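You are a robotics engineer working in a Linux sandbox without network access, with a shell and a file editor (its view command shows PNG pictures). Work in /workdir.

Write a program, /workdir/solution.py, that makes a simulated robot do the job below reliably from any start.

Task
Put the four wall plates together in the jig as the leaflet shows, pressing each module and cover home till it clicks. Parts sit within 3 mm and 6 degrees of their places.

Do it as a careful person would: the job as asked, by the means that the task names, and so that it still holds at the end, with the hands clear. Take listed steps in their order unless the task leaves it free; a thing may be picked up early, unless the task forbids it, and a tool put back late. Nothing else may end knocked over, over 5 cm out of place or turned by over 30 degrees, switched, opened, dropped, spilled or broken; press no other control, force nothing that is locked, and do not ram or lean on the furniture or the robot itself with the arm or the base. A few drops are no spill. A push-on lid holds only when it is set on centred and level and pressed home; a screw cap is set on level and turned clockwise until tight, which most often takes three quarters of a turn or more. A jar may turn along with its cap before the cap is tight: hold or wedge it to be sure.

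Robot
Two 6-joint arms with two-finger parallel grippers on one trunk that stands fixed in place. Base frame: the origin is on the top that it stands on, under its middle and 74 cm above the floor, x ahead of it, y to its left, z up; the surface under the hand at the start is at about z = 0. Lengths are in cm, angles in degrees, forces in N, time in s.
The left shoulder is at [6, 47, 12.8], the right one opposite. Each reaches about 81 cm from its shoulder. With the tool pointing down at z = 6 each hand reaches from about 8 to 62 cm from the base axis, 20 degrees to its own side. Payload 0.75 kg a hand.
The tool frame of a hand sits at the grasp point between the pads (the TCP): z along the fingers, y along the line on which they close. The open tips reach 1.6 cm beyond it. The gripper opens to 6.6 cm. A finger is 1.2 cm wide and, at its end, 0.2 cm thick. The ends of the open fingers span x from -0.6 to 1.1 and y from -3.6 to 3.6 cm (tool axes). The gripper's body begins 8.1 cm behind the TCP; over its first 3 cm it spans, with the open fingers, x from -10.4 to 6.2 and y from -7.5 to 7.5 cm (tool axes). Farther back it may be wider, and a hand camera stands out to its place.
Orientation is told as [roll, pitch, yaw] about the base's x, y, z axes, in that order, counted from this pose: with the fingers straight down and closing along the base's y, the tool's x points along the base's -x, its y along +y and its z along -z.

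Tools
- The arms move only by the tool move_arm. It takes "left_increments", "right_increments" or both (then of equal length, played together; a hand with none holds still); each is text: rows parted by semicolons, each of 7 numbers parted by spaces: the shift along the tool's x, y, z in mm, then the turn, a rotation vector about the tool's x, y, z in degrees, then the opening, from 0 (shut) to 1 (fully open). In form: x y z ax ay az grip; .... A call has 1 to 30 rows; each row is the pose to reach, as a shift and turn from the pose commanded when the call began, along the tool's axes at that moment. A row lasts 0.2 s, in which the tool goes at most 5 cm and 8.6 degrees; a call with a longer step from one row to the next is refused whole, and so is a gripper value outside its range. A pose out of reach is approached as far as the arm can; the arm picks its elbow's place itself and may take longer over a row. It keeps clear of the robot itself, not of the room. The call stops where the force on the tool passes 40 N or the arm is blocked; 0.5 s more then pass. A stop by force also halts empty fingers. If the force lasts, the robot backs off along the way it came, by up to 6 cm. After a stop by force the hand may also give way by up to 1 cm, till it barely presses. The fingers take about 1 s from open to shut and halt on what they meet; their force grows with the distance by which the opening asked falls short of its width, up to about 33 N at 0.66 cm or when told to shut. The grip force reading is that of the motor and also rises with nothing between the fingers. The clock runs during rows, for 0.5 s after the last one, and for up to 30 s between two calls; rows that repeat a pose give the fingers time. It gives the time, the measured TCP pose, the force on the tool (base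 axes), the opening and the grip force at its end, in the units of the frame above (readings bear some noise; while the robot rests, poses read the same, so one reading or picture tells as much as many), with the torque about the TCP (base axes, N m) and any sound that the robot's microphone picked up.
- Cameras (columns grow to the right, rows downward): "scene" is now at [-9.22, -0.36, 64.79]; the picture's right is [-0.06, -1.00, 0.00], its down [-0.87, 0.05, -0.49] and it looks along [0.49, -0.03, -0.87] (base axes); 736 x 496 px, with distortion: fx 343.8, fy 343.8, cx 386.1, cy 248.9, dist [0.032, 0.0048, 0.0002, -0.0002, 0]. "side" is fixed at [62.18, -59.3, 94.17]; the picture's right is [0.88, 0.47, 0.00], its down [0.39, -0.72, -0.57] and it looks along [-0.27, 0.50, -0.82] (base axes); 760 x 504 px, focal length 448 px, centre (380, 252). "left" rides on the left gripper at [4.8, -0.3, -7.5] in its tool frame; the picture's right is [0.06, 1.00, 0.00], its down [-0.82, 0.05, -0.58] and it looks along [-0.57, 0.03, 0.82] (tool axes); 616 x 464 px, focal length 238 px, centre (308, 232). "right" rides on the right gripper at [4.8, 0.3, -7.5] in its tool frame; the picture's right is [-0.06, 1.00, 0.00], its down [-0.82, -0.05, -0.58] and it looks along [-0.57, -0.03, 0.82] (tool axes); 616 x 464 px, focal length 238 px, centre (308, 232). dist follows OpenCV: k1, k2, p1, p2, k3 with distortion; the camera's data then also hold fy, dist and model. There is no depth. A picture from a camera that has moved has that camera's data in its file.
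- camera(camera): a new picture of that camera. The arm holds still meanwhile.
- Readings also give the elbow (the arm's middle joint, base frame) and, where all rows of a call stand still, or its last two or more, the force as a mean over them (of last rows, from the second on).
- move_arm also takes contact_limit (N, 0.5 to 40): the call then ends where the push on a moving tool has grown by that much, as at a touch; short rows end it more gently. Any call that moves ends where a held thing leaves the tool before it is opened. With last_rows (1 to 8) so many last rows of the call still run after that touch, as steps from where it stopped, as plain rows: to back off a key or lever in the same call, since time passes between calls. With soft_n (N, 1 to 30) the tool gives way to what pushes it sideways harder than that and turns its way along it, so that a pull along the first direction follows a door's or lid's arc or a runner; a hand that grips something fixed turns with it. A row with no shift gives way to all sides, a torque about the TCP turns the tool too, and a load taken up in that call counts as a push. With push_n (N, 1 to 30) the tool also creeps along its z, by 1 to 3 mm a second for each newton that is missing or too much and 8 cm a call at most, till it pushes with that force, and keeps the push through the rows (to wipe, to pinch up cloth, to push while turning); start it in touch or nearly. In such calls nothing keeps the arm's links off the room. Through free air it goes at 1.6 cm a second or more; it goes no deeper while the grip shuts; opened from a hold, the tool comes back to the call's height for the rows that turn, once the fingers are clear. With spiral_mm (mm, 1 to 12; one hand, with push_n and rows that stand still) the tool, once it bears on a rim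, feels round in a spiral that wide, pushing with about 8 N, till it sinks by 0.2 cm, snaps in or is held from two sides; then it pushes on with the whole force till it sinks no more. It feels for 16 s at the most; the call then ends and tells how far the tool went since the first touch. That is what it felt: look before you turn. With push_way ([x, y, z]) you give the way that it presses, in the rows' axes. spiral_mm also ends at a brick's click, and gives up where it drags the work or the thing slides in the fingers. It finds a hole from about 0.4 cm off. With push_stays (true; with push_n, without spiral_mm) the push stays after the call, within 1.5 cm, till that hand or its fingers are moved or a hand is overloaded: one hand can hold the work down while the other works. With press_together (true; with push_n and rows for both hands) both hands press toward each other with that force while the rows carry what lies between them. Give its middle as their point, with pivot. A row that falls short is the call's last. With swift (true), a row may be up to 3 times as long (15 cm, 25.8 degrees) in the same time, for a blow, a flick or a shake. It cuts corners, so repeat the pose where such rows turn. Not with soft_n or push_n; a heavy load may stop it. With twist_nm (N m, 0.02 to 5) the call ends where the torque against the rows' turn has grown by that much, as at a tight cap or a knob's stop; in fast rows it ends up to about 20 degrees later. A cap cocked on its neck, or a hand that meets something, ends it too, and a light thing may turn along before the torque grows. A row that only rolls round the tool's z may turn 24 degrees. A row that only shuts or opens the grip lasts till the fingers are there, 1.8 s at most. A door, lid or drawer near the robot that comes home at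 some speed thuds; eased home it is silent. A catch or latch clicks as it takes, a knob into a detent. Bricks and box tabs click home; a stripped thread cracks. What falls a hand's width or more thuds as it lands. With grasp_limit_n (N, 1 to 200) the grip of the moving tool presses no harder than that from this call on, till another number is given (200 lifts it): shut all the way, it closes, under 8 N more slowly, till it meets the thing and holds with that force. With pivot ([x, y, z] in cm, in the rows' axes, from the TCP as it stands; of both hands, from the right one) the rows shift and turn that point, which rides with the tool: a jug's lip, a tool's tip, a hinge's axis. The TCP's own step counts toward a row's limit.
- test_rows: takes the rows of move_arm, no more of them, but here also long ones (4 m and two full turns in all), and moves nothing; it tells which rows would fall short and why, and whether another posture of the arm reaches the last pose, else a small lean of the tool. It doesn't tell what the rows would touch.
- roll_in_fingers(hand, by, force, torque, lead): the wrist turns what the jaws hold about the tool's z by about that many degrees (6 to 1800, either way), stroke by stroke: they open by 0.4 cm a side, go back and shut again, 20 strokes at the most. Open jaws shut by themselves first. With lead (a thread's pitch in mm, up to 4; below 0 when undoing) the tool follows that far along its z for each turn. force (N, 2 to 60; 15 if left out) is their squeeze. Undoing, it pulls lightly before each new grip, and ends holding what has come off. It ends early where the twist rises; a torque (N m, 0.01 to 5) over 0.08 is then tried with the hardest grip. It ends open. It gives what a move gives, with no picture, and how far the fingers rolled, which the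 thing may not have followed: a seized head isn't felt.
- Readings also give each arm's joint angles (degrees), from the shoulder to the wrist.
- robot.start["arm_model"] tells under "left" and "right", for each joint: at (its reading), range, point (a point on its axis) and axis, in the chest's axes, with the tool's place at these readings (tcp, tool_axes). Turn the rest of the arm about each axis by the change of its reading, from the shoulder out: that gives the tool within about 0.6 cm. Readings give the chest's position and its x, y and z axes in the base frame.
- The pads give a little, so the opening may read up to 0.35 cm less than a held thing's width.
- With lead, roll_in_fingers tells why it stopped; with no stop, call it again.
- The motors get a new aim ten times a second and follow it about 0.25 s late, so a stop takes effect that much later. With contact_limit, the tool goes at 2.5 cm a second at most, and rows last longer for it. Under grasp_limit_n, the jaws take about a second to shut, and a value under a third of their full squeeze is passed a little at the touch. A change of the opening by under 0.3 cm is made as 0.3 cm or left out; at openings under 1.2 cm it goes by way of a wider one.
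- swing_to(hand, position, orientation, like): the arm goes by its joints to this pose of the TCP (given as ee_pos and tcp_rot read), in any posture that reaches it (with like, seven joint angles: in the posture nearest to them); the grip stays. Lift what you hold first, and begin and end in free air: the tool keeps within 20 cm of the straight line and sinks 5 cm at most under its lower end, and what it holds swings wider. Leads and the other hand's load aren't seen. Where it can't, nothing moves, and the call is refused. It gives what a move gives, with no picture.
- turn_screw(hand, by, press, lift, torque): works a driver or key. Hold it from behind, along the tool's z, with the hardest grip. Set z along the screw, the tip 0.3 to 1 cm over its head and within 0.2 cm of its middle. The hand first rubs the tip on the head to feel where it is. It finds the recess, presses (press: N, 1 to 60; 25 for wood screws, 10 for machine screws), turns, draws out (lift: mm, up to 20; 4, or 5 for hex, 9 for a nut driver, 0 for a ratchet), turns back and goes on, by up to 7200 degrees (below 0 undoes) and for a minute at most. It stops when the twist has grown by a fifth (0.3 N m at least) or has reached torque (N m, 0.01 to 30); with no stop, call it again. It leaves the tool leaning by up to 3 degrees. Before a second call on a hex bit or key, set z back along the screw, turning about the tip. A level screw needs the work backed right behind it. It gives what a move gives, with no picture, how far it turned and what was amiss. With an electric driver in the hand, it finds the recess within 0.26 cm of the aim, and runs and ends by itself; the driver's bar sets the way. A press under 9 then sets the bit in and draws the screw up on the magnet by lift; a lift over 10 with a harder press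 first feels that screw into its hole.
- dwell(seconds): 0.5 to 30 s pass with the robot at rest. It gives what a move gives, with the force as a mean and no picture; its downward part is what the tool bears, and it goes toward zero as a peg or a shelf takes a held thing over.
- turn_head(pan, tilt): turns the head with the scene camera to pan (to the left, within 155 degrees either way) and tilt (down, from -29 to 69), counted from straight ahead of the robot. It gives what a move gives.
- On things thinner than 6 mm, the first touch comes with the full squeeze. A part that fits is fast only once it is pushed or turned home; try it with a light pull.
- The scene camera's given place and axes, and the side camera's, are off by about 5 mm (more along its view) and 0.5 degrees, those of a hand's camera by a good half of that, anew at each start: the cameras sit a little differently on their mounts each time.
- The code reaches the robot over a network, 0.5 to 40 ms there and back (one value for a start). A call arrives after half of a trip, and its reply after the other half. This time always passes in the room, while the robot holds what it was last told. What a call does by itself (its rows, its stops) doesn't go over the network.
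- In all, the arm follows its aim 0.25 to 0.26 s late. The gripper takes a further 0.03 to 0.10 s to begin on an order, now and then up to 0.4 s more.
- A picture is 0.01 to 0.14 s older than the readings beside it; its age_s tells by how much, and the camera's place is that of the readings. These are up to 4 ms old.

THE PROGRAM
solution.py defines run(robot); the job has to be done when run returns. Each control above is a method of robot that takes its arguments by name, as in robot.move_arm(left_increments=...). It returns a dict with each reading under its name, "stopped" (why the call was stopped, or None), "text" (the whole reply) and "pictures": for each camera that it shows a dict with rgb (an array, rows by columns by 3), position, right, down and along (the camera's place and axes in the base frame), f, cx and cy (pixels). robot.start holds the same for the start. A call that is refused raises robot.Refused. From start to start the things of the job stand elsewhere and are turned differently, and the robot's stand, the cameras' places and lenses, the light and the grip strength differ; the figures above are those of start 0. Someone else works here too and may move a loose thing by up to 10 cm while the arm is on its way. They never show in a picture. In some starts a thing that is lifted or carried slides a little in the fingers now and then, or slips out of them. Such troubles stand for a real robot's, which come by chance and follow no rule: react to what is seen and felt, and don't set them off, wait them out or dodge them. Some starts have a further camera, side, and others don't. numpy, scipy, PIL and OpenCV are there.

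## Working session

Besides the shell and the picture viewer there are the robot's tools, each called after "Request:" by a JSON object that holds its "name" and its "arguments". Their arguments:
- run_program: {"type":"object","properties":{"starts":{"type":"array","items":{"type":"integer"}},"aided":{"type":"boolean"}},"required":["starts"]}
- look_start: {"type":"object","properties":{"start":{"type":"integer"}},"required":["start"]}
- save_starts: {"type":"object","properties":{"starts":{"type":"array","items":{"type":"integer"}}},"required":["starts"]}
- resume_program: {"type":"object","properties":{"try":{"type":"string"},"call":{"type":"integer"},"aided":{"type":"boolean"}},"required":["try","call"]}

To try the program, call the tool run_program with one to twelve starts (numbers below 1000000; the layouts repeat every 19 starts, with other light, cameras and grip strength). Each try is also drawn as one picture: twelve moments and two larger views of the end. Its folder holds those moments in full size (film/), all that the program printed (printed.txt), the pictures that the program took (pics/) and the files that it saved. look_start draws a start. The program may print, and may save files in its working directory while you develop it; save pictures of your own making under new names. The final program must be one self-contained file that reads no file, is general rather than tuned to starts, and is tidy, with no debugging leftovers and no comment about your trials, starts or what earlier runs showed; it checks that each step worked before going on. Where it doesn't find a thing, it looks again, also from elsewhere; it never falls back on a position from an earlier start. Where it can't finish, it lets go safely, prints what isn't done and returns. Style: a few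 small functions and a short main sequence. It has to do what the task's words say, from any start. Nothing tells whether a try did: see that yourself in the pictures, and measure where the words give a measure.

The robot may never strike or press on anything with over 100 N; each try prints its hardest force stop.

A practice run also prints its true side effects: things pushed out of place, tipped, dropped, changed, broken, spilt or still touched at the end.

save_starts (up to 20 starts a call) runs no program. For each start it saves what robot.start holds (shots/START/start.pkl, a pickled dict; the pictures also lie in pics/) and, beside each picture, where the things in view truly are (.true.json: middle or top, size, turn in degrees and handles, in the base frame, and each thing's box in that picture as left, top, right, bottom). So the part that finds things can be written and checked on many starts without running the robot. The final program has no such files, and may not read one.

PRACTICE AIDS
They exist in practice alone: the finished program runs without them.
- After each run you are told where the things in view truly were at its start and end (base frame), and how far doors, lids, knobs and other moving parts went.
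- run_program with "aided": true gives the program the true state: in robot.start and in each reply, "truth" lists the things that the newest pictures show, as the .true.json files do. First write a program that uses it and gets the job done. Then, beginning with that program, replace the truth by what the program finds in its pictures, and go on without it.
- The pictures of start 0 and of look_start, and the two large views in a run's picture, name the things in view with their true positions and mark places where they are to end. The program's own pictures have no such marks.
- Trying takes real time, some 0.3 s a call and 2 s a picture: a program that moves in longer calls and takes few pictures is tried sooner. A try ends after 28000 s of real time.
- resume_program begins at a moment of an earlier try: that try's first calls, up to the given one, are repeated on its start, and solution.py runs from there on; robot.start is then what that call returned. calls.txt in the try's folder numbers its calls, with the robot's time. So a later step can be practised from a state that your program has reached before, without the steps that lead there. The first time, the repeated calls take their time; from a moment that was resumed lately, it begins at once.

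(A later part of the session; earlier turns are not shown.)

```bash
cd /workdir && ls && wc -l src/*.py && cat mk.sh && cat src/a_geo.py src/b_shapes.py
```

```text
__pycache__
base.py
crop.py
dev.py
e4.py
e5.py
ends.py
ins.sh
kin.py
lib.py
mk.sh
old
pics
resume.py
runs
shots
show.py
solution.py
src
srcA
srcB
src_010
src_011
start0
sub.py
tmp
vis0.py
  156 src/a_geo.py
  149 src/b_shapes.py
  204 src/c_view.py
  176 src/d_hand.py
  170 src/e_find.py
  220 src/f_plan.py
  158 src/g_cell.py
  297 src/h_skills.py
   90 src/z_dev.py
 1620 total
#!/bin/bash
# mk.sh [extra python lines]  : dev build ;  mk.sh final : final build
cd /workdir
if [ "$1" = final ]; then cat src/[a-y]_*.py > solution.py; else cat src/[a-z]_*.py > solution.py; for l in "$@"; do echo "$l" >> solution.py; done; fi
python3 -m py_compile solution.py && wc -l solution.py
"""Puts four wall plates together in the jig. Lengths are in cm, angles in degrees, poses are 4 x 4 matrices."""
from collections import Counter
from functools import cached_property
from itertools import chain, product

import cv2
import numpy as np
from scipy.optimize import least_squares
from scipy.spatial import ConvexHull
from scipy.spatial.transform import Rotation

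# What the leaflet shows, from left to right: frame, modules from far to near, cover.
PLATES = [('grey', ('switch', 'bell', 'switch'), 'white'),
          ('orange', ('dimmer', 'socket', 'dimmer'), 'green'),
          ('teal', ('socket', 'switch', 'socket'), 'blue'),
          ('purple', ('switch', 'socket', 'switch'), 'pink')]


# ---------------------------------------------------------------- poses

def pose(x=0., y=0., z=0., rx=0., ry=0., rz=0.):
    """A shift and a rotation vector as a matrix."""
    T = np.eye(4)
    T[:3, :3] = cv2.Rodrigues(np.radians([rx, ry, rz]).astype(float))[0]
    T[:3, 3] = x, y, z
    return T


def unpose(T):
    return np.r_[T[:3, 3], Rotation.from_matrix(T[:3, :3]).as_rotvec(degrees=True)]


def frame(position, axes):
    T = np.eye(4)
    T[:3, :3], T[:3, 3] = axes, position
    return T


def inv(T):
    return frame(-T[:3, :3].T @ T[:3, 3], T[:3, :3].T)


def apply(T, points):
    return points @ T[:3, :3].T + T[:3, 3]


def norm(v):
    return np.linalg.norm(v, axis=-1)


def gap(A, B):
    """Shift and turn that lead from pose A to pose B, in base axes."""
    return np.r_[B[:3, 3] - A[:3, 3], unpose(B @ inv(A))[3:]]


def heading(v):
    return np.degrees(np.arctan2(v[1], v[0]))


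def wrap(angle, period=360):
    return (angle + period / 2) % period - period / 2


def grid(reach, step, axes=((1, 0, 0), (0, 1, 0))):
    """Shifts that fill a disc."""
    ticks = np.arange(-int(reach / step), int(reach / step) + 1) * step
    spots = np.array(list(product(ticks, ticks)))
    return spots[norm(spots) <= reach + 1e-6] @ np.array(axes, float)


def raised(T, height):
    return pose(z=height) @ T


DOWN = pose(ry=180)
HALF_TURN = pose(rz=180)


# ---------------------------------------------------------------- arm geometry

SIDE = {'left': 1, 'right': -1}
LOW = np.array([-100, -95, 5, -105, 12, -164])
HIGH = np.array([100, 66, 172, 105, 119, 164])
WAIST_LIMIT = 75.5      # toward the trunk
UPPER_ARM, FOREARM, HAND = np.array([5.955, 0, 30]), 30, 19.97


def shoulder(hand):
    return np.array([6, 47 * SIDE[hand], 12.8])


def spin(axis, angle):
    c, s = np.cos(np.radians(angle)), np.sin(np.radians(angle))
    return np.array([[c, 0, s], [0, 1, 0], [-s, 0, c]] if axis == 'y' else [[c, -s, 0], [s, c, 0], [0, 0, 1]])


def linkage(hand, q):
    """The tool's pose, and a point and the axis of each joint."""
    waist = spin('z', q[0])
    elbow = shoulder(hand) + waist @ spin('y', q[1]) @ UPPER_ARM
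    fore = waist @ spin('y', q[1] + q[2])
    wrist = elbow + FOREARM * fore[:, 2]
    rolled = fore @ spin('z', q[3])
    tool = rolled @ spin('y', q[4]) @ spin('z', q[5])
    return (frame(wrist + HAND * tool[:, 2], tool), np.array([shoulder(hand)] * 2 + [elbow] + [wrist] * 3),
            np.array([waist[:, 2], waist[:, 1], waist[:, 1], fore[:, 2], rolled[:, 1], tool[:, 2]]))


def forward(hand, q):
    return linkage(hand, q)[0]


def wrist_of(hand, T):
    """The wrist's place from the shoulder, for one tool pose or many."""
    return T[..., :3, 3] - HAND * T[..., :3, 2] - shoulder(hand)


def inverse(hand, T):
    """Joint angles for one tool pose or many, with the elbow up; beyond its reach the arm is stretched."""
    wrist = wrist_of(hand, T)
    upper, lean = norm(UPPER_ARM), np.arctan2(UPPER_ARM[0], UPPER_ARM[2])
    cosine = np.clip((norm(wrist) ** 2 - upper ** 2 - FOREARM ** 2) / (2 * upper * FOREARM), -1, 1)
    bend, waist = np.arccos(cosine), np.arctan2(wrist[..., 1], wrist[..., 0])
    rise = np.arctan2(norm(wrist[..., :2]), wrist[..., 2]) - np.arctan2(FOREARM * np.sin(bend), upper + FOREARM * cosine)
    cw, sw, cp, sp = np.cos(waist), np.sin(waist), np.cos(rise + bend), np.sin(rise + bend)
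    fore = np.stack([cw * cp, sw * cp, -sp, -sw, cw, 0 * cw, cw * sp, sw * sp, cp], -1).reshape(*cw.shape, 3, 3)
    M = fore @ T[..., :3, :3]
    return np.degrees(np.stack([waist, rise - lean, bend + lean, np.arctan2(M[..., 1, 2], M[..., 0, 2]),
                                np.arccos(np.clip(M[..., 2, 2], -1, 1)), np.arctan2(M[..., 2, 1], -M[..., 2, 0])], -1))


def strain(arm, T, spare=0):
    """How awkward tool poses are for an arm: 0 when easy, infinite when it can't take them or rise from them."""
    q, wrist = inverse(arm.hand, T) - arm.offsets, wrist_of(arm.hand, T)
    stretch, inward = norm(wrist + [0, 0, 1] * np.maximum(0, 7.5 - T[..., 2:3, 3])), -SIDE[arm.hand] * q[..., 0]
    pitch, roll, bend = np.radians([q[..., 1] + q[..., 2], q[..., 3], q[..., 4]])
    outward, aside = np.sin(pitch) * np.cos(bend) + np.cos(pitch) * np.sin(bend) * np.cos(roll), np.sin(bend) * np.sin(roll)
    from_foot = [np.hypot(norm(wrist[..., :2]) + k * outward, k * aside) - 2 * spare for k in (0, HAND / 2, HAND)]
    possible = ((q > LOW + 3 * spare) & (q < HIGH - 3 * spare)).all(-1) & (stretch < 59.9 - .6 * spare) & \
        (inward < WAIST_LIMIT - 1.5 * spare) & (from_foot[0] > 15) & (from_foot[1] > 18.6) & (from_foot[2] > 12.5 + 3 * spare)
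    cost = .4 * np.maximum(0, stretch - 57) + np.maximum(0, 20.5 - from_foot[1]) + .3 * np.maximum(0, inward - 73) + \
        .04 * np.maximum(0, 25 - q[..., 4]) + abs(q[..., 3]) / 200
    return np.where(possible, cost, np.inf)


def weight_torques(hand, q, push=0):
    """What the links' weights load each joint with, in N m, while the fingertips push down with so many N."""
    T, points, axes = linkage(hand, q)
    links = [(.8, (points[0] + points[2]) / 2, 2), (.75, (points[2] + points[3]) / 2, 3),
             (.15, points[3] + 5 * T[:3, 2], 5), (.6, T[:3, 3] - T[:3, :3] @ [1, 0, 10], 6),
             (-push / 9.81, T[:3, 3] + 1.6 * T[:3, 2], 6)]
    torques = np.zeros(6)
    for mass, middle, joints in links:
        lever = middle - points[:joints]
        torques[:joints] += .0981 * mass * (axes[:joints, 1] * lever[:, 0] - axes[:joints, 0] * lever[:, 1])
    return torques


# ---------------------------------------------------------------- shapes of the things

JIG_TOP, POCKET_PITCH, SLOT_PITCH = 2.4, 8.5, 2.3
FLANGE = 1.2          # height of a frame's flange above its bottom
MODULE_BODY, MODULE_TOP = 2.1, 3.05


def box(length, width, z0, z1, x=0., y=0.):
    return [[x - length / 2, y - width / 2, z0], [x + length / 2, y + width / 2, z1]]


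def ring(length, width, inner_length, inner_width, z0, z1, y=0.):
    return [b for s in (-1, 1) for b in (
        box((length - inner_length) / 2, inner_width, z0, z1, s * (length + inner_length) / 4, y),
        box(length, (width - inner_width) / 2, z0, z1, 0, y + s * (width + inner_width) / 4))]


def outline(length, width, z, x=0., y=0.):
    corners = [[x + a * length / 2, y + b * width / 2, z] for a, b in ((-1, -1), (1, -1), (1, 1), (-1, 1))]
    return [[corners[i - 1], corners[i]] for i in range(4)]


def posts(length, width, z0, z1, y=0.):
    return [[a, b] for (a, _), (b, _) in zip(outline(length, width, z0, 0, y), outline(length, width, z1, 0, y))]


def circle(radius, count, T):
    corners = [apply(T @ pose(rz=360 * (i + .5) / count), np.array([radius / np.cos(np.pi / count), 0, 0])) for i in range(count)]
    return [[corners[i - 1], corners[i]] for i in range(count)]


def wire(length, width, z0, z1):
    return outline(length, width, z0) + outline(length, width, z1) + posts(length, width, z0, z1)


def crosses(points, eye, boxes):
    """Whether a box lies between each point and the eye."""
    ray = (eye - points)[:, None] + 1e-9
    a, b = (boxes[:, 0] + .02 - points[:, None]) / ray, (boxes[:, 1] - .02 - points[:, None]) / ray
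    enter, leave = np.minimum(a, b).max(2), np.maximum(a, b).min(2)
    return ((enter < leave) & (leave > 0) & (enter < 1)).any(1)


def depth_in(points, boxes):
    """How deep each point lies in a set of boxes; below zero, how far outside."""
    beyond = np.maximum(boxes[:, 0] - points[..., None, :], points[..., None, :] - boxes[:, 1])
    return -(norm(np.maximum(beyond, 0)) + np.minimum(beyond.max(-1), 0)).min(-1)


def face_samples(block, spacing):
    """Rows of point, normal and area that cover a box."""
    size, rows = block[1] - block[0], []
    counts = np.maximum(1, np.round(size / spacing)).astype(int)
    for axis, end in product(range(3), range(2)):
        ticks = [[end] if i == axis else (np.arange(n) + .5) / n for i, n in enumerate(counts)]
        points = block[0] + size * np.stack(np.meshgrid(*ticks), -1).reshape(-1, 3)
        facing = [*np.eye(3)[axis] * (2 * end - 1), np.delete(size / counts, axis).prod()]
        rows.append(np.c_[points, np.tile(facing, (len(points), 1))])
    return np.concatenate(rows)


class Shape:
    """Painted boxes, with points on their edges and faces to look for in pictures."""

    def __init__(self, kind, painted, lines, spacing, marks=()):
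        self.kind, self.painted, self.lines, self.marks = kind, painted, lines, list(marks)
        self.boxes = np.array([b for _, blocks in painted for b in blocks], float)
        self.bounds = np.array([self.boxes[:, 0].min(0), self.boxes[:, 1].max(0)])
        self.middle = self.bounds.mean(0)
        self.corners = np.array([c for b in self.boxes for c in product(*b.T)])
        runs = [(a, b, max(1, round(norm(b - a) / spacing))) for a, b in np.array([*lines, *marks], float)]
        self.coarse = sum(n for _, _, n in runs[:len(lines)])
        self.edge = np.array([a + (b - a) * (i + .5) / n for a, b, n in runs for i in range(n)])
        self.along = np.array([(b - a) / norm(b - a) for a, b, n in runs for _ in range(n)])
        rows = np.array([[*row, PAINTS.index(paint)] for paint, blocks in painted if paint
                         for b in np.array(blocks, float) for row in face_samples(b, 2 * spacing)]).reshape(-1, 8)
        rows = rows[depth_in(rows[:, :3] + .01 * rows[:, 3:6], self.boxes) < 0]
        self.skin, self.normal, self.area, self.paint = rows[:, :3], rows[:, 3:6], rows[:, 6], rows[:, 7].astype(int)
        self.cloud = np.concatenate([face_samples(b, .13)[:, :3] for b in self.boxes])


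def frame_shape(paint):
    bars = [s * SLOT_PITCH / 2 for s in (-1, 1)]
    blocks = ring(9.8, 5.2, 6.62, 3.9, FLANGE, 2) + ring(7.2, 4.5, 6.62, 3.9, 0, FLANGE)
    lines = wire(9.8, 5.2, FLANGE, 2) + outline(6.62, 3.9, 2) + outline(6.62, 3.9, 0) + outline(7.2, 4.5, 0)
    lines += [line for x in bars for line in outline(.28, 3.9, 1.9, x)[::2]]
    return Shape('frame', [(paint, blocks + [box(.28, 3.9, 0, 1.9, x) for x in bars])], lines, .4)


def module_shape(paint, marks, control=None, size=(.1, .1, .01)):
    painted = [('body', [box(1.82, 3.73, 0, MODULE_BODY)]), (paint, [box(2.18, 4.18, MODULE_BODY, MODULE_TOP)]),
               (control, [box(*size[:2], MODULE_TOP, MODULE_TOP + size[2])])]
    lines = wire(2.18, 4.18, MODULE_BODY, MODULE_TOP) + outline(1.82, 3.73, 0) + posts(1.82, 3.73, 0, MODULE_BODY)
    contacts = [line for x, y in product((-.92, .92), repeat=2) for line in circle(.18, 4, pose(x, y, .9, ry=90))]
    return Shape('module', painted, lines, .25, contacts + marks)


def cover_shape(paint):
    blocks = ring(10.93, 5.95, 7.02, 4.35, .75, 1.2) + ring(10.93, 5.95, 10.1, 5.45, 0, .75)
    groove = outline(10.93, 5.95, .8) + outline(7.02, 4.35, .75)
    return Shape('cover', [(paint, blocks)], wire(10.93, 5.95, 0, 1.2) + outline(7.02, 4.35, 1.2), .4, groove)


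def slot_of(row):
    """A module's place in its frame; rows count from the far side."""
    return np.array([(1 - row) * SLOT_PITCH, 0, 2 - MODULE_BODY])


def plate_shape(pocket, rows):
    """A frame with the modules of so many rows in it."""
    name, modules, _ = PLATES[pocket]
    parts = [(SHAPES[name], 0)] + [(SHAPES[modules[row]], slot_of(row)) for row in range(rows)]
    painted = [(paint, np.add(blocks, shift)) for shape, shift in parts for paint, blocks in shape.painted]
    return Shape('plate', painted, [np.add(line, shift) for shape, shift in parts for line in shape.lines + shape.marks], .25)


def jig_shape():
    pockets = [(1.5 - i) * POCKET_PITCH for i in range(4)]
    blocks = [b for y in pockets for b in ring(14, POCKET_PITCH, 7.32, 4.63, 0, JIG_TOP, y)]
    lines = outline(14, 4 * POCKET_PITCH, JIG_TOP) + posts(14, 4 * POCKET_PITCH, 0, JIG_TOP)
    return Shape('jig', [(None, blocks)], lines + [e for y in pockets for e in outline(7.32, 4.63, JIG_TOP, 0, y)], .5)


def bench_shape():
    """The jig with its two tabs and the four rails beside it."""
    jig, rails = jig_shape(), [box(1.1, 20.7, 0, 1.2, x, -34.1) for x in (-2.7, 5.7, 12.3, 20.7)]
    tabs = [box(2.4, 2, 0, .6, 0, s * 18) for s in (-1, 1)]
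    lines = [np.array(e) + [x, -34.1, 0] for x in (-2.7, 5.7, 12.3, 20.7) for e in wire(1.1, 20.7, 0, 1.2)]
    return Shape('bench', [(None, [*jig.boxes, *rails, *tabs])], jig.lines + lines, .5)


# Brightness and two hue measures of each paint against the table's wood: on a lit top, and on a side.
COLOURS = {'grey': ((-.1, -.085, -.155), (-.7, -.06, -.12)), 'orange': ((-.23, .33, .29), (-.75, .34, .15)),
           'teal': ((-.3, -.54, -.135), (-.85, -.33, -.1)), 'purple': ((-.24, .09, -.49), (-.75, .05, -.37)),
           'white': ((.25, -.07, -.125), (-.07, -.03, -.07)), 'green': ((-.14, -.29, .135), (-.5, -.2, .12)),
           'blue': ((-.11, -.355, -.38), (-.4, -.25, -.32)), 'pink': ((-.08, .2, -.12), (-.4, .2, -.07)),
           'red': ((-.38, .59, -.065), (-.6, .42, -.03)), 'yellow': ((-.08, .055, .48), (-.48, .11, .39)),
           'black': ((-.68, -.055, -.145), (-.75, -.01, -.06)), 'body': ((-.34, -.07, -.155), (-.7, -.015, -.06))}
WOODS = [((0, .005, .01), (.15, .025, .04)), ((-.05, .045, .14), (.15, .03, .05)), ((-.55, .04, .07), (.3, .045, .09))]
WOOD_HUE = .09, .18
PAINTS = list(COLOURS)
SHAPES = {'switch': module_shape('white', outline(1.64, 3.34, 3.38), 'white', (1.6, 3.3, .33)),
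          'socket': module_shape('black', [line for y in (-1.07, 0, 1.07) for line in circle(.37, 8, pose(0, y, MODULE_TOP))]),
          'bell': module_shape('red', circle(.65, 14, pose(z=3.38)), 'white', (1.2, 1.2, .33)),
          'dimmer': module_shape('yellow', circle(.74, 16, pose(z=4)), 'yellow', (1.3, 1.3, .95)),
          **{plate[0]: frame_shape(plate[0]) for plate in PLATES}, **{plate[2]: cover_shape(plate[2]) for plate in PLATES},
          'jig': jig_shape(), 'bench': bench_shape()}
```

```bash
cd /workdir && cat src/c_view.py
```

```text
# ---------------------------------------------------------------- pictures

def sample(image, pixels):
    found = cv2.remap(image, pixels.astype(np.float32), None, cv2.INTER_LINEAR, borderMode=cv2.BORDER_REPLICATE)
    return found.reshape(*pixels.shape[:2], -1)


class View:
    """A picture without distortion, the camera's pose, and which pixels are free of the robot."""

    def __init__(self, picture, T, near=False):
        self.picture, self.T, self.near, self.f = picture, T, near, picture['f']
        self.centre = np.array([picture['cx'], picture['cy']]) - .5
        rgb = np.asarray(picture['rgb'])
        if 'dist' in picture:
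            lens = lambda fy: np.array([[self.f, 0, self.centre[0]], [0, fy, self.centre[1]], [0, 0, 1]])
            rgb = cv2.undistort(rgb, lens(picture.get('fy', self.f)), np.array(picture['dist'], float), None, lens(self.f))
        self.rgb = rgb
        self.image = cv2.GaussianBlur(rgb.astype(np.float32), (0, 0), .7)
        self.free = np.pad(np.ones(np.array(rgb.shape[:2]) - 8, np.uint8), 4)
        self.ridges = {}

    def pixels(self, points):
        seen = apply(inv(self.T), points)
        return self.f * seen[..., :2] / np.maximum(seen[..., 2:], .5) + self.centre

    def ground(self, pixels, z):
        """Where the rays through these pixels meet a level plane."""
        rays = np.concatenate([pixels - self.centre, np.full(pixels.shape[:-1] + (1,), self.f)], -1) @ self.T[:3, :3].T
        return self.T[:3, 3] + rays * (z - self.T[2, 3]) / np.minimum(rays[..., 2:], -1e-3)

    def index(self, pixels):
        rows, columns = self.free.shape
        return np.clip(pixels[..., 1] + .5, 0, rows - 1).astype(np.int32) * columns + \
            np.clip(pixels[..., 0] + .5, 0, columns - 1).astype(np.int32)

    def shows(self, points):
        return self.free.ravel()[self.index(self.pixels(points))] > 0

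    def silhouette(self, bodies, grow=0):
        """The pixels that convex bodies, given by their corners, cover."""
        mask = np.zeros_like(self.free)
        for corners in bodies:
            cv2.fillConvexPoly(mask, cv2.convexHull(np.round(self.pixels(corners)).astype(np.int32)), 1)
        return cv2.dilate(mask, np.ones((2 * grow + 1,) * 2, np.uint8)) > 0

    @cached_property
    def colours(self):
        """Each pixel's brightness and two hue measures, as logarithms relative to the table's wood."""
        logs = np.log(self.image + 8)
        colours = logs @ np.array([[1 / 3, 1, 0], [1 / 3, -1, 1], [1 / 3, 0, -1]], np.float32)
        rows, columns = self.free.shape
        spots = self.ground(np.stack(np.meshgrid(np.arange(4, columns, 8), np.arange(4, rows, 8)), -1), 0)
        coarse, free = colours[4::8, 4::8], self.free[4::8, 4::8] > 0
        table = free & (abs(spots[..., 0] - 28) < 24) & (abs(spots[..., 1]) < 60)
        beside_jig = table & ((abs(spots[..., 0] - 29) > 11) | (abs(spots[..., 1]) > 24))
        woody = (norm(coarse[..., 1:] - WOOD_HUE) < .11) & (coarse[..., 0] > np.percentile(coarse[..., 0], 90) - .9)
        wood = np.median(coarse[next((m for m in (beside_jig & woody, table & woody) if m.sum() > 150), free)], 0)
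        weight = ((norm((coarse - wood)[..., 1:]) < .06) & table & (coarse[..., 0] > wood[0] - .45)).astype(np.float32)
        blur = lambda a: cv2.GaussianBlur(a, (0, 0), 5)
        local = wood + blur((coarse - wood) * weight[..., None]) / (blur(weight)[..., None] + .01)
        return colours - cv2.resize(local, (columns, rows))

    @cached_property
    def paint_maps(self):
        """For each paint, lit and on a side, from 1 where a pixel has that paint to -1 where it has not."""
        colours = self.colours.reshape(-1, 3)

        def density(mean, spread):
            distance = np.square(colours - np.float32(mean)) @ np.float32(1 / np.square(spread))
            return np.float32(1 / np.prod(spread)) / np.square(np.square(1 + distance / 6))

        other, maps = sum(density(*wood) for wood in WOODS) / 2 + 12, []
        for top, side in COLOURS.values():
            spread = .025 + .15 * abs(np.array(top[1:]) - [-.07, -.14])
            glare = density(.6 * np.array(top) + .4 * np.array(COLOURS['white'][0]), [.13, *.7 * spread])
            lit, dim = density(top, [.13, *spread]) + .25 * glare, density(side, [.25, *1.6 * spread])
            if self.near:       # the hand throws its shadow, into which the wood may shine
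                maps += [lit + dim + sum(density(np.add(top, shade), [.22, *1.3 * spread]) for shade in ((-.35, 0, 0), (-.4, .05, .09)))] * 2
            else:
                maps += [lit, dim + .15 * lit]
        return np.array([(m - other) / (m + other) * self.free.ravel() for m in maps])

    def explain(self, shape, T):
        """Takes the pixels that this thing accounts for out of the search for others."""
        covered = self.silhouette(apply(T, shape.corners).reshape(-1, 8, 3), 1).ravel()
        maps = self.paint_maps[:, covered]
        own = maps[[2 * p + k for p in set(shape.paint) for k in (0, 1)]].max(0)
        at = np.flatnonzero(covered)[own > np.maximum(-.5, maps.max(0) - .5)]
        self.paint_maps[:, at] = np.minimum(self.paint_maps[:, at], -.3)

    def ridge_maps(self, width):
        """For eight directions, how near each pixel is to an edge that faces that way."""
        if width not in self.ridges:
            light = self.image.mean(2, keepdims=True) + 40
            gx, gy = (cv2.Sobel(self.image, -1, *order) / 8 / light for order in ((1, 0), (0, 1)))
            xx, xy, yy = (gx * gx).sum(2), (gx * gy).sum(2), (gy * gy).sum(2)
            maps = [np.maximum((xx - yy) * np.cos(t) + 2 * xy * np.sin(t), 0) / (xx + yy + .025 ** 2)
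                    for t in np.arange(8, dtype=np.float32) * np.float32(np.pi / 4)]
            kernel = np.ones((width, width), np.uint8)
            self.ridges[width] = np.array([cv2.GaussianBlur(cv2.dilate(m * m * self.free, kernel), (0, 0), width / 2.5)
                                           for m in maps]).reshape(8, -1)
        return self.ridges[width]

    def edges_of(self, shape, T, cover=()):
        """The shape's edge points that face the camera, with their pixels and normals in the picture."""
        count = None if self.near else shape.coarse
        points, along = apply(T, shape.edge[:count]), shape.along[:count] @ T[:3, :3].T
        keep = self.unhidden(points, [(shape, T), *cover])
        points, pixels = points[keep], self.pixels(points[keep])
        run = self.pixels(points + .05 * along[keep]) - pixels
        return points, pixels, run[:, ::-1] * [1, -1] / (norm(run)[:, None] + 1e-9)

    def unhidden(self, points, things):
        keep = apply(inv(self.T), points)[:, 2] > 1
        for shape, T in things:
            keep &= ~crosses(apply(inv(T), points), (inv(T) @ self.T)[:3, 3], shape.boxes)
        return keep

    def skin_of(self, shape, T, cover=()):
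        """The shape's face points in sight, with their paints and the solid angles that they fill."""
        points = apply(T, shape.skin)
        to_eye = self.T[:3, 3] - points
        normals = shape.normal @ T[:3, :3].T
        area = shape.area * (normals * to_eye).sum(1) / norm(to_eye) ** 3
        keep = area > 0
        keep[keep] = self.unhidden(points[keep], [(shape, T), *cover])
        return points[keep], (2 * shape.paint + (normals[:, 2] < .85))[keep], area[keep]

    def nearest_edges(self, pixels, normals, reach):
        """Distance along each normal to the likeliest edge, and how far that edge can be trusted."""
        steps = np.arange(-reach - 1, reach + 1.01, .5)
        line = pixels[:, None] + steps[:, None] * normals[:, None]
        profile = sum(sample(self.image, line + k * normals[:, None, ::-1] * [1, -1]) for k in (-1.5, 0, 1.5)) / 3
        slope = norm(profile[:, 2:] - profile[:, :-2]) / (profile.mean((1, 2))[:, None] + 40)
        before, at, after, steps = slope[:, :-2], slope[:, 1:-1], slope[:, 2:], steps[2:-2]
        merit = (at >= before) * (at > after) * np.minimum(at, .15) * np.exp(-(steps / reach) ** 2)
        best = np.arange(len(pixels)), merit.argmax(1)
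        a, b, c = before[best], at[best], after[best]
        offset = steps[best[1]] + np.clip(.25 * (a - c) / np.minimum(a - 2 * b + c, -1e-9), -.5, .5)
        return offset, np.clip((b - .015) / .04, 0, 1) * (merit[best] > 0)


def refine(view, shape, T, slack, reaches=(4, 3, 2, 2), cover=(), axes=np.eye(3), pivot=None):
    """Fits the shape's edges to the picture, within the slack (three shifts, three turns) along the axes.
    Returns the pose and the share of the edges in sight that were met."""
    middle = shape.middle if pivot is None else apply(inv(T), pivot)
    start, pivot, x, met = T, frame(apply(T, middle), axes), np.zeros(6), 0.
    prior = np.diag(1 / np.square(slack))
    for reach in reaches:
        points, pixels, normals = view.edges_of(shape, T, cover)
        keep = view.shows(points)
        if keep.sum() < 12:
            return T, 0.
        points, pixels, normals = points[keep], pixels[keep], normals[keep]
        offset, trust = view.nearest_edges(pixels, normals, reach)
        pull = np.c_[normals * view.f, -(normals * (pixels - view.centre)).sum(1)] / apply(inv(view.T), points)[:, 2:]
        pull = pull @ view.T[:3, :3].T
        J = np.c_[pull @ axes, np.radians(np.cross(points - apply(T, middle), pull)) @ axes]
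        step = np.zeros(6)
        for _ in range(5):
            weight = trust / (1 + (4 * (offset - J @ step) / reach) ** 2) * min(1, 60 / len(points)) * (2 / reach) ** 2
            step = np.linalg.solve(J.T @ (J * weight[:, None]) + prior, J.T @ (weight * offset) - prior @ x)
        x += step
        T = pivot @ pose(*x) @ inv(pivot) @ start
        met = np.mean(trust / (1 + (offset - J @ step) ** 4))
    return T, met


def search(view, shape, poses, shifts, count, width=3, cover=(), doubt=lambda T: 0):
    """Tries each pose with each shift against the picture's edges and colours. Returns the best few."""
    ridges, to_camera, found = view.ridge_maps(width), inv(view.T), []
    moves = (shifts @ view.T[:3, :3]).astype(np.float32)[:, None]

    def look_up(points):
        seen = apply(to_camera, points).astype(np.float32) + moves
        return view.index(seen[..., :2] * (np.float32(view.f) / np.maximum(seen[..., 2:], .5)) + view.centre.astype(np.float32))

    for T in poses:
        points, _, normals = (a[::2] for a in view.edges_of(shape, T, cover))
        at = look_up(points)
        facing = np.round(heading(normals.T) / 22.5).astype(int) % 8
        score = ridges[facing, at].sum(1) / (view.free.ravel()[at].sum(1) + .15 * len(points) + 1)
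        if len(shape.skin):
            points, paint, area = view.skin_of(shape, T, cover)
            score = score + view.paint_maps[paint, look_up(points)] @ area / (area.sum() + 1e-9)
        best = pose(*shifts[score.argmax()]) @ T
        found.append((score.max() - doubt(best), best))
    return [T for _, T in sorted(found, key=lambda f: -f[0])[:count]]


def best_fit(view, shape, guesses, slack, reaches=(4, 3, 2, 2), cover=(), axes=np.eye(3), doubt=lambda T: 0):
    """Refines each guess. Returns the best pose, counting the doubt about each, and its grade:
    up to 1 for the edges that it meets, and up to 1 for the colours that it accounts for."""
    poses, grades = zip(*(refine(view, shape, T, slack, reaches, cover, axes) for T in guesses))
    if len(shape.skin):
        skins = [view.skin_of(shape, T, cover) for T in poses]
        matches = [view.paint_maps[paint, view.index(view.pixels(points))] @ area for points, paint, area in skins]
        areas = np.array([area.sum() for _, _, area in skins]) + 1e-9
        best = np.argmax(grades + matches / areas.max() - [doubt(T) for T in poses])
        return poses[best], grades[best] + matches[best] / areas[best]
    return poses[np.argmax(grades)], max(grades)
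```

```bash
cd /workdir && cat src/d_hand.py
```

```text
# ---------------------------------------------------------------- the hands

FINGER = np.array([[.8, 0, 1.6], [-.11, 0, 1.6], [.8, .14, 1.6], [-2.21, .61, -3.89], [1.5, 1.79, -1.93],
                   [-2.9, .8, -5.7], [2.3, 1.2, -5.2], [2.3, 2.9, -5.2], [-2.9, 2.9, -5.7]])
TIP = np.array([.35, 0, 1.6])


def fingers(width):
    return [(FINGER + [0, width / 2, 0]) * [1, side, 1] for side in (1, -1)]


def nominal_mount(hand):
    along = np.array([-.574, .0347 * SIDE[hand], .8181])
    down = np.cross(along, [.0605 * SIDE[hand], .9982, 0])
    along, down = along / norm(along), down / norm(down)
    return frame([4.72, -.3 * SIDE[hand], -7.38], np.array([np.cross(down, along), down, along]).T)


def find_mount(picture, hand, width):
    """The camera's true place on the hand, from where it sees the fingers."""
    view = View(picture, nominal_mount(hand))
    view.image = np.minimum(view.image, .6 * np.median(view.image))
    lines = [[f[a], f[b]] for f in fingers(width) for a, b in ((0, 1), (1, 3), (2, 4))]
    shape = Shape('fingers', [(None, [box(.01, .01, -.01, .01)])], lines, .12)
    tries = [pose(*view.T[:3, 2] * d) for d in np.arange(-1.05, 1.1, .15)]
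    guesses = search(view, shape, tries, grid(.8, .04, view.T[:3, :2].T), 3)
    T, met = max((refine(view, shape, T, [.2] * 6, pivot=view.T[:3, 3]) for T in guesses), key=lambda f: f[1])
    return inv(T) @ view.T, met


class Setback(Exception):
    """A step did not go as it should."""


TROUBLES = Setback, ValueError, IndexError, cv2.error       # the latter come of pictures that make no sense


class Arm:
    """One arm: knows how its readings err, and moves so as to make up for the joints' sag and friction."""
    USUAL_OFFSETS, OFFSET_SPREAD = np.array([0, -.3, .6, 0, 0, 0]), np.array([1.3, .6, .5, 3.2, 1.4, 2.4])
    FLEX = np.array([0, .02, -.15, .3, .3, 0])

    def __init__(self, cell, hand):
        self.cell, self.hand = cell, hand
        self.offsets, self.mount = self.USUAL_OFFSETS, nominal_mount(hand)
        self.command, self.adrift, self.grip = self.read, False, 1.
        self.held, self.grasp = None, None
        self.home = pose(26, 48 * SIDE[hand], 32) @ DOWN

    @property
    def read(self):
        turn = Rotation.from_euler('xyz', self.cell.reading[self.hand + '_tcp_rot'], degrees=True).as_matrix()
        return frame(self.cell.reading[self.hand + '_ee_pos'], turn) @ DOWN

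    @property
    def width(self):
        return self.cell.reading[self.hand + '_width']

    @property
    def joints(self):
        return inverse(self.hand, self.read)

    @property
    def tool(self):
        """Where the tool truly is."""
        return forward(self.hand, self.joints + self.bias(self.joints))

    def miss(self, T):
        """The way from the fingertips to where they would be at this pose."""
        return apply(T, TIP) - apply(self.tool, TIP)

    def bias(self, q):
        return self.offsets + self.FLEX * weight_torques(self.hand, q)

    def joints_for(self, T):
        q = inverse(self.hand, T)
        return q - self.bias(q)

    def aim(self, q, way, push=0):
        """The command that brings the joints to rest at these readings, moving this way (-1 to 1) and pushing so."""
        load = weight_torques(self.hand, q, push)
        sag = np.array([0, .12, -.16, 0, 0, 0]) + np.array([0, .152, .217, .8, 1, 0]) * load
        return forward(self.hand, q - sag + way * np.array([.23, .2 + .08 * abs(load[1]), .51, .18, .14, .38]))

    def rows(self, poses):
        steps = [unpose(inv(self.command) @ T) * [10, 10, 10, 1, 1, 1] for T in poses]
        return {self.hand + '_increments': ';'.join(' '.join(f'{v:.3f}' for v in [*s, self.grip]) for s in steps)}

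    def send(self, poses, **options):
        """Plays commanded poses, putting in more where a step would be too long. Returns why it stopped, if it did."""
        fine, last = [], self.command
        for T in poses:
            step = unpose(inv(last) @ T)
            count = int(max(norm(step[:3]) / 4.7, norm(step[3:]) / 8.2)) + 1
            fine += [last @ pose(*step * (i + 1) / count) for i in range(count)]
            last = T
        for chunk in np.array_split(fine, (len(fine) + 19) // 20):
            reply = self.cell.call('move_arm', **self.rows(chunk), **options)
            self.command = self.read if reply['stopped'] else chunk[-1]
            self.adrift |= bool(reply['stopped']) or 'out of reach' in reply['text']
            if reply['stopped']:
                return reply['stopped']

    def follow(self, poses, push=0):
        """Goes through true poses, first taking up the joints' slack."""
        path = [self.joints] + [self.joints_for(T) for T in poses]
        way = np.clip((path[:4][-1] - path[0]) / .1, -1, 1)
        aims = [self.aim(path[0], way)] * (push == 0)
        for before, q in zip(path, path[1:]):
            way = np.clip(way + (q - before) / .1, -1, 1)
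            aims.append(self.aim(q, way, push))
        return self.send(aims + aims[-1:])

    def slide(self, T, step=1.5):
        """Goes straight to a true pose, by so many cm a row."""
        start = self.tool
        way = unpose(inv(start) @ T)
        count = int(max(norm(way[:3]) / step, norm(way[3:]) / (4 * step))) + 1
        return self.follow([start @ pose(*way * (i + 1) / count) for i in range(count)])

    def servo(self, T, within, tries=4):
        """Goes to a true pose and corrects until the fingertips are this near to their place."""
        for _ in range(tries):
            if norm(self.miss(T) * [1, 1, .5]) < within and norm(gap(self.tool, T)[3:]) < 1.2:
                return
            if self.slide(T):
                raise Setback('the hand was stopped')

    def swing(self, T):
        """Goes to a true pose by an absolute order, which also makes the commanded pose known again."""
        q = self.joints_for(T)
        T = self.aim(q, np.clip((q - self.joints) / .1, -1, 1))
        like = np.insert(q * ([-1, 1, 1, -1, 1, -1] if self.hand == 'left' else 1), 2, 0)
        turn = Rotation.from_matrix((T @ DOWN)[:3, :3]).as_euler('xyz', degrees=True)
        reply = self.cell.call('swing_to', hand=self.hand, position=T[:3, 3].tolist(), orientation=turn.tolist(), like=like.tolist())
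        self.command, self.adrift = (self.read, True) if reply['stopped'] else (T, False)

    def route(self, T, terrain):
        """Poses on a straight way to a true pose that keep off the robot itself and rise over all that lies between."""
        start, ends = self.tool, inverse(self.hand, np.array([self.tool, T]))
        count = int(max(norm(T[:3, 3] - start[:3, 3]) / 4, norm((ends[1] - ends[0]) * [0, 1, 1, 1, 1, 1]) / 7,
                        norm(gap(start, T)[3:]) / 7)) + 2
        poses = np.array([forward(self.hand, q) for q in np.linspace(*ends, count)])
        poses[:, :3, 3] = np.linspace(start[:3, 3], T[:3, 3], count)
        leeway = 2 * np.minimum(np.arange(count), np.arange(count)[::-1])
        middles = (wrist_of(self.hand, poses) + HAND / 2 * poses[:, :3, 2])[:, :2]
        poses[:, :2, 3] += (np.clip(22 - norm(middles), 0, leeway) / norm(middles))[:, None] * middles
        x, y, _ = wrist_of(self.hand, poses).T
        poses[:, 0, 3] += np.clip(-SIDE[self.hand] * y / np.tan(np.radians(WAIST_LIMIT - 4)) - x, 0, leeway)
        points = [finger_points(self.width), HAND_POINTS] + ([apply(inv(self.grasp), self.held.shape.skin)] if self.held else [])
        lack = np.maximum(0, 1.8 - terrain.above(spread(poses, np.concatenate(points)), 1.6))
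        poses[:, 2, 3] += [max(lack[k] - 1.5 * max(0, abs(k - i) - 1) for k in range(count)) for i in range(count)]
        return [*poses, T]

    def travel(self, T):
        if self.follow(self.route(T, self.cell.terrain())):
            raise Setback('the arm was stopped on its way')
        if self.adrift or norm(self.miss(T)) > .45:
            self.swing(T)

    def meets_itself(self, poses):
        """Asks the robot whether its own body is in the way of these true poses."""
        poses = [forward(self.hand, self.joints_for(T)) for T in poses[::-1 - len(poses) // 30][::-1]]
        return 'body' in self.cell.call('test_rows', **self.rows(poses))['text']

    def set_width(self, width, **options):
        self.grip = float(np.clip(width / 6.6, 0, 1))
        return self.send([self.command] * 2, **options)

    def look(self):
        picture, tool = self.cell.picture(self.hand), self.tool
        view = View(picture, tool @ self.mount, near=True)
        view.free[view.silhouette([apply(tool, f) for f in fingers(self.width)], 3)] = 0
        return view
```

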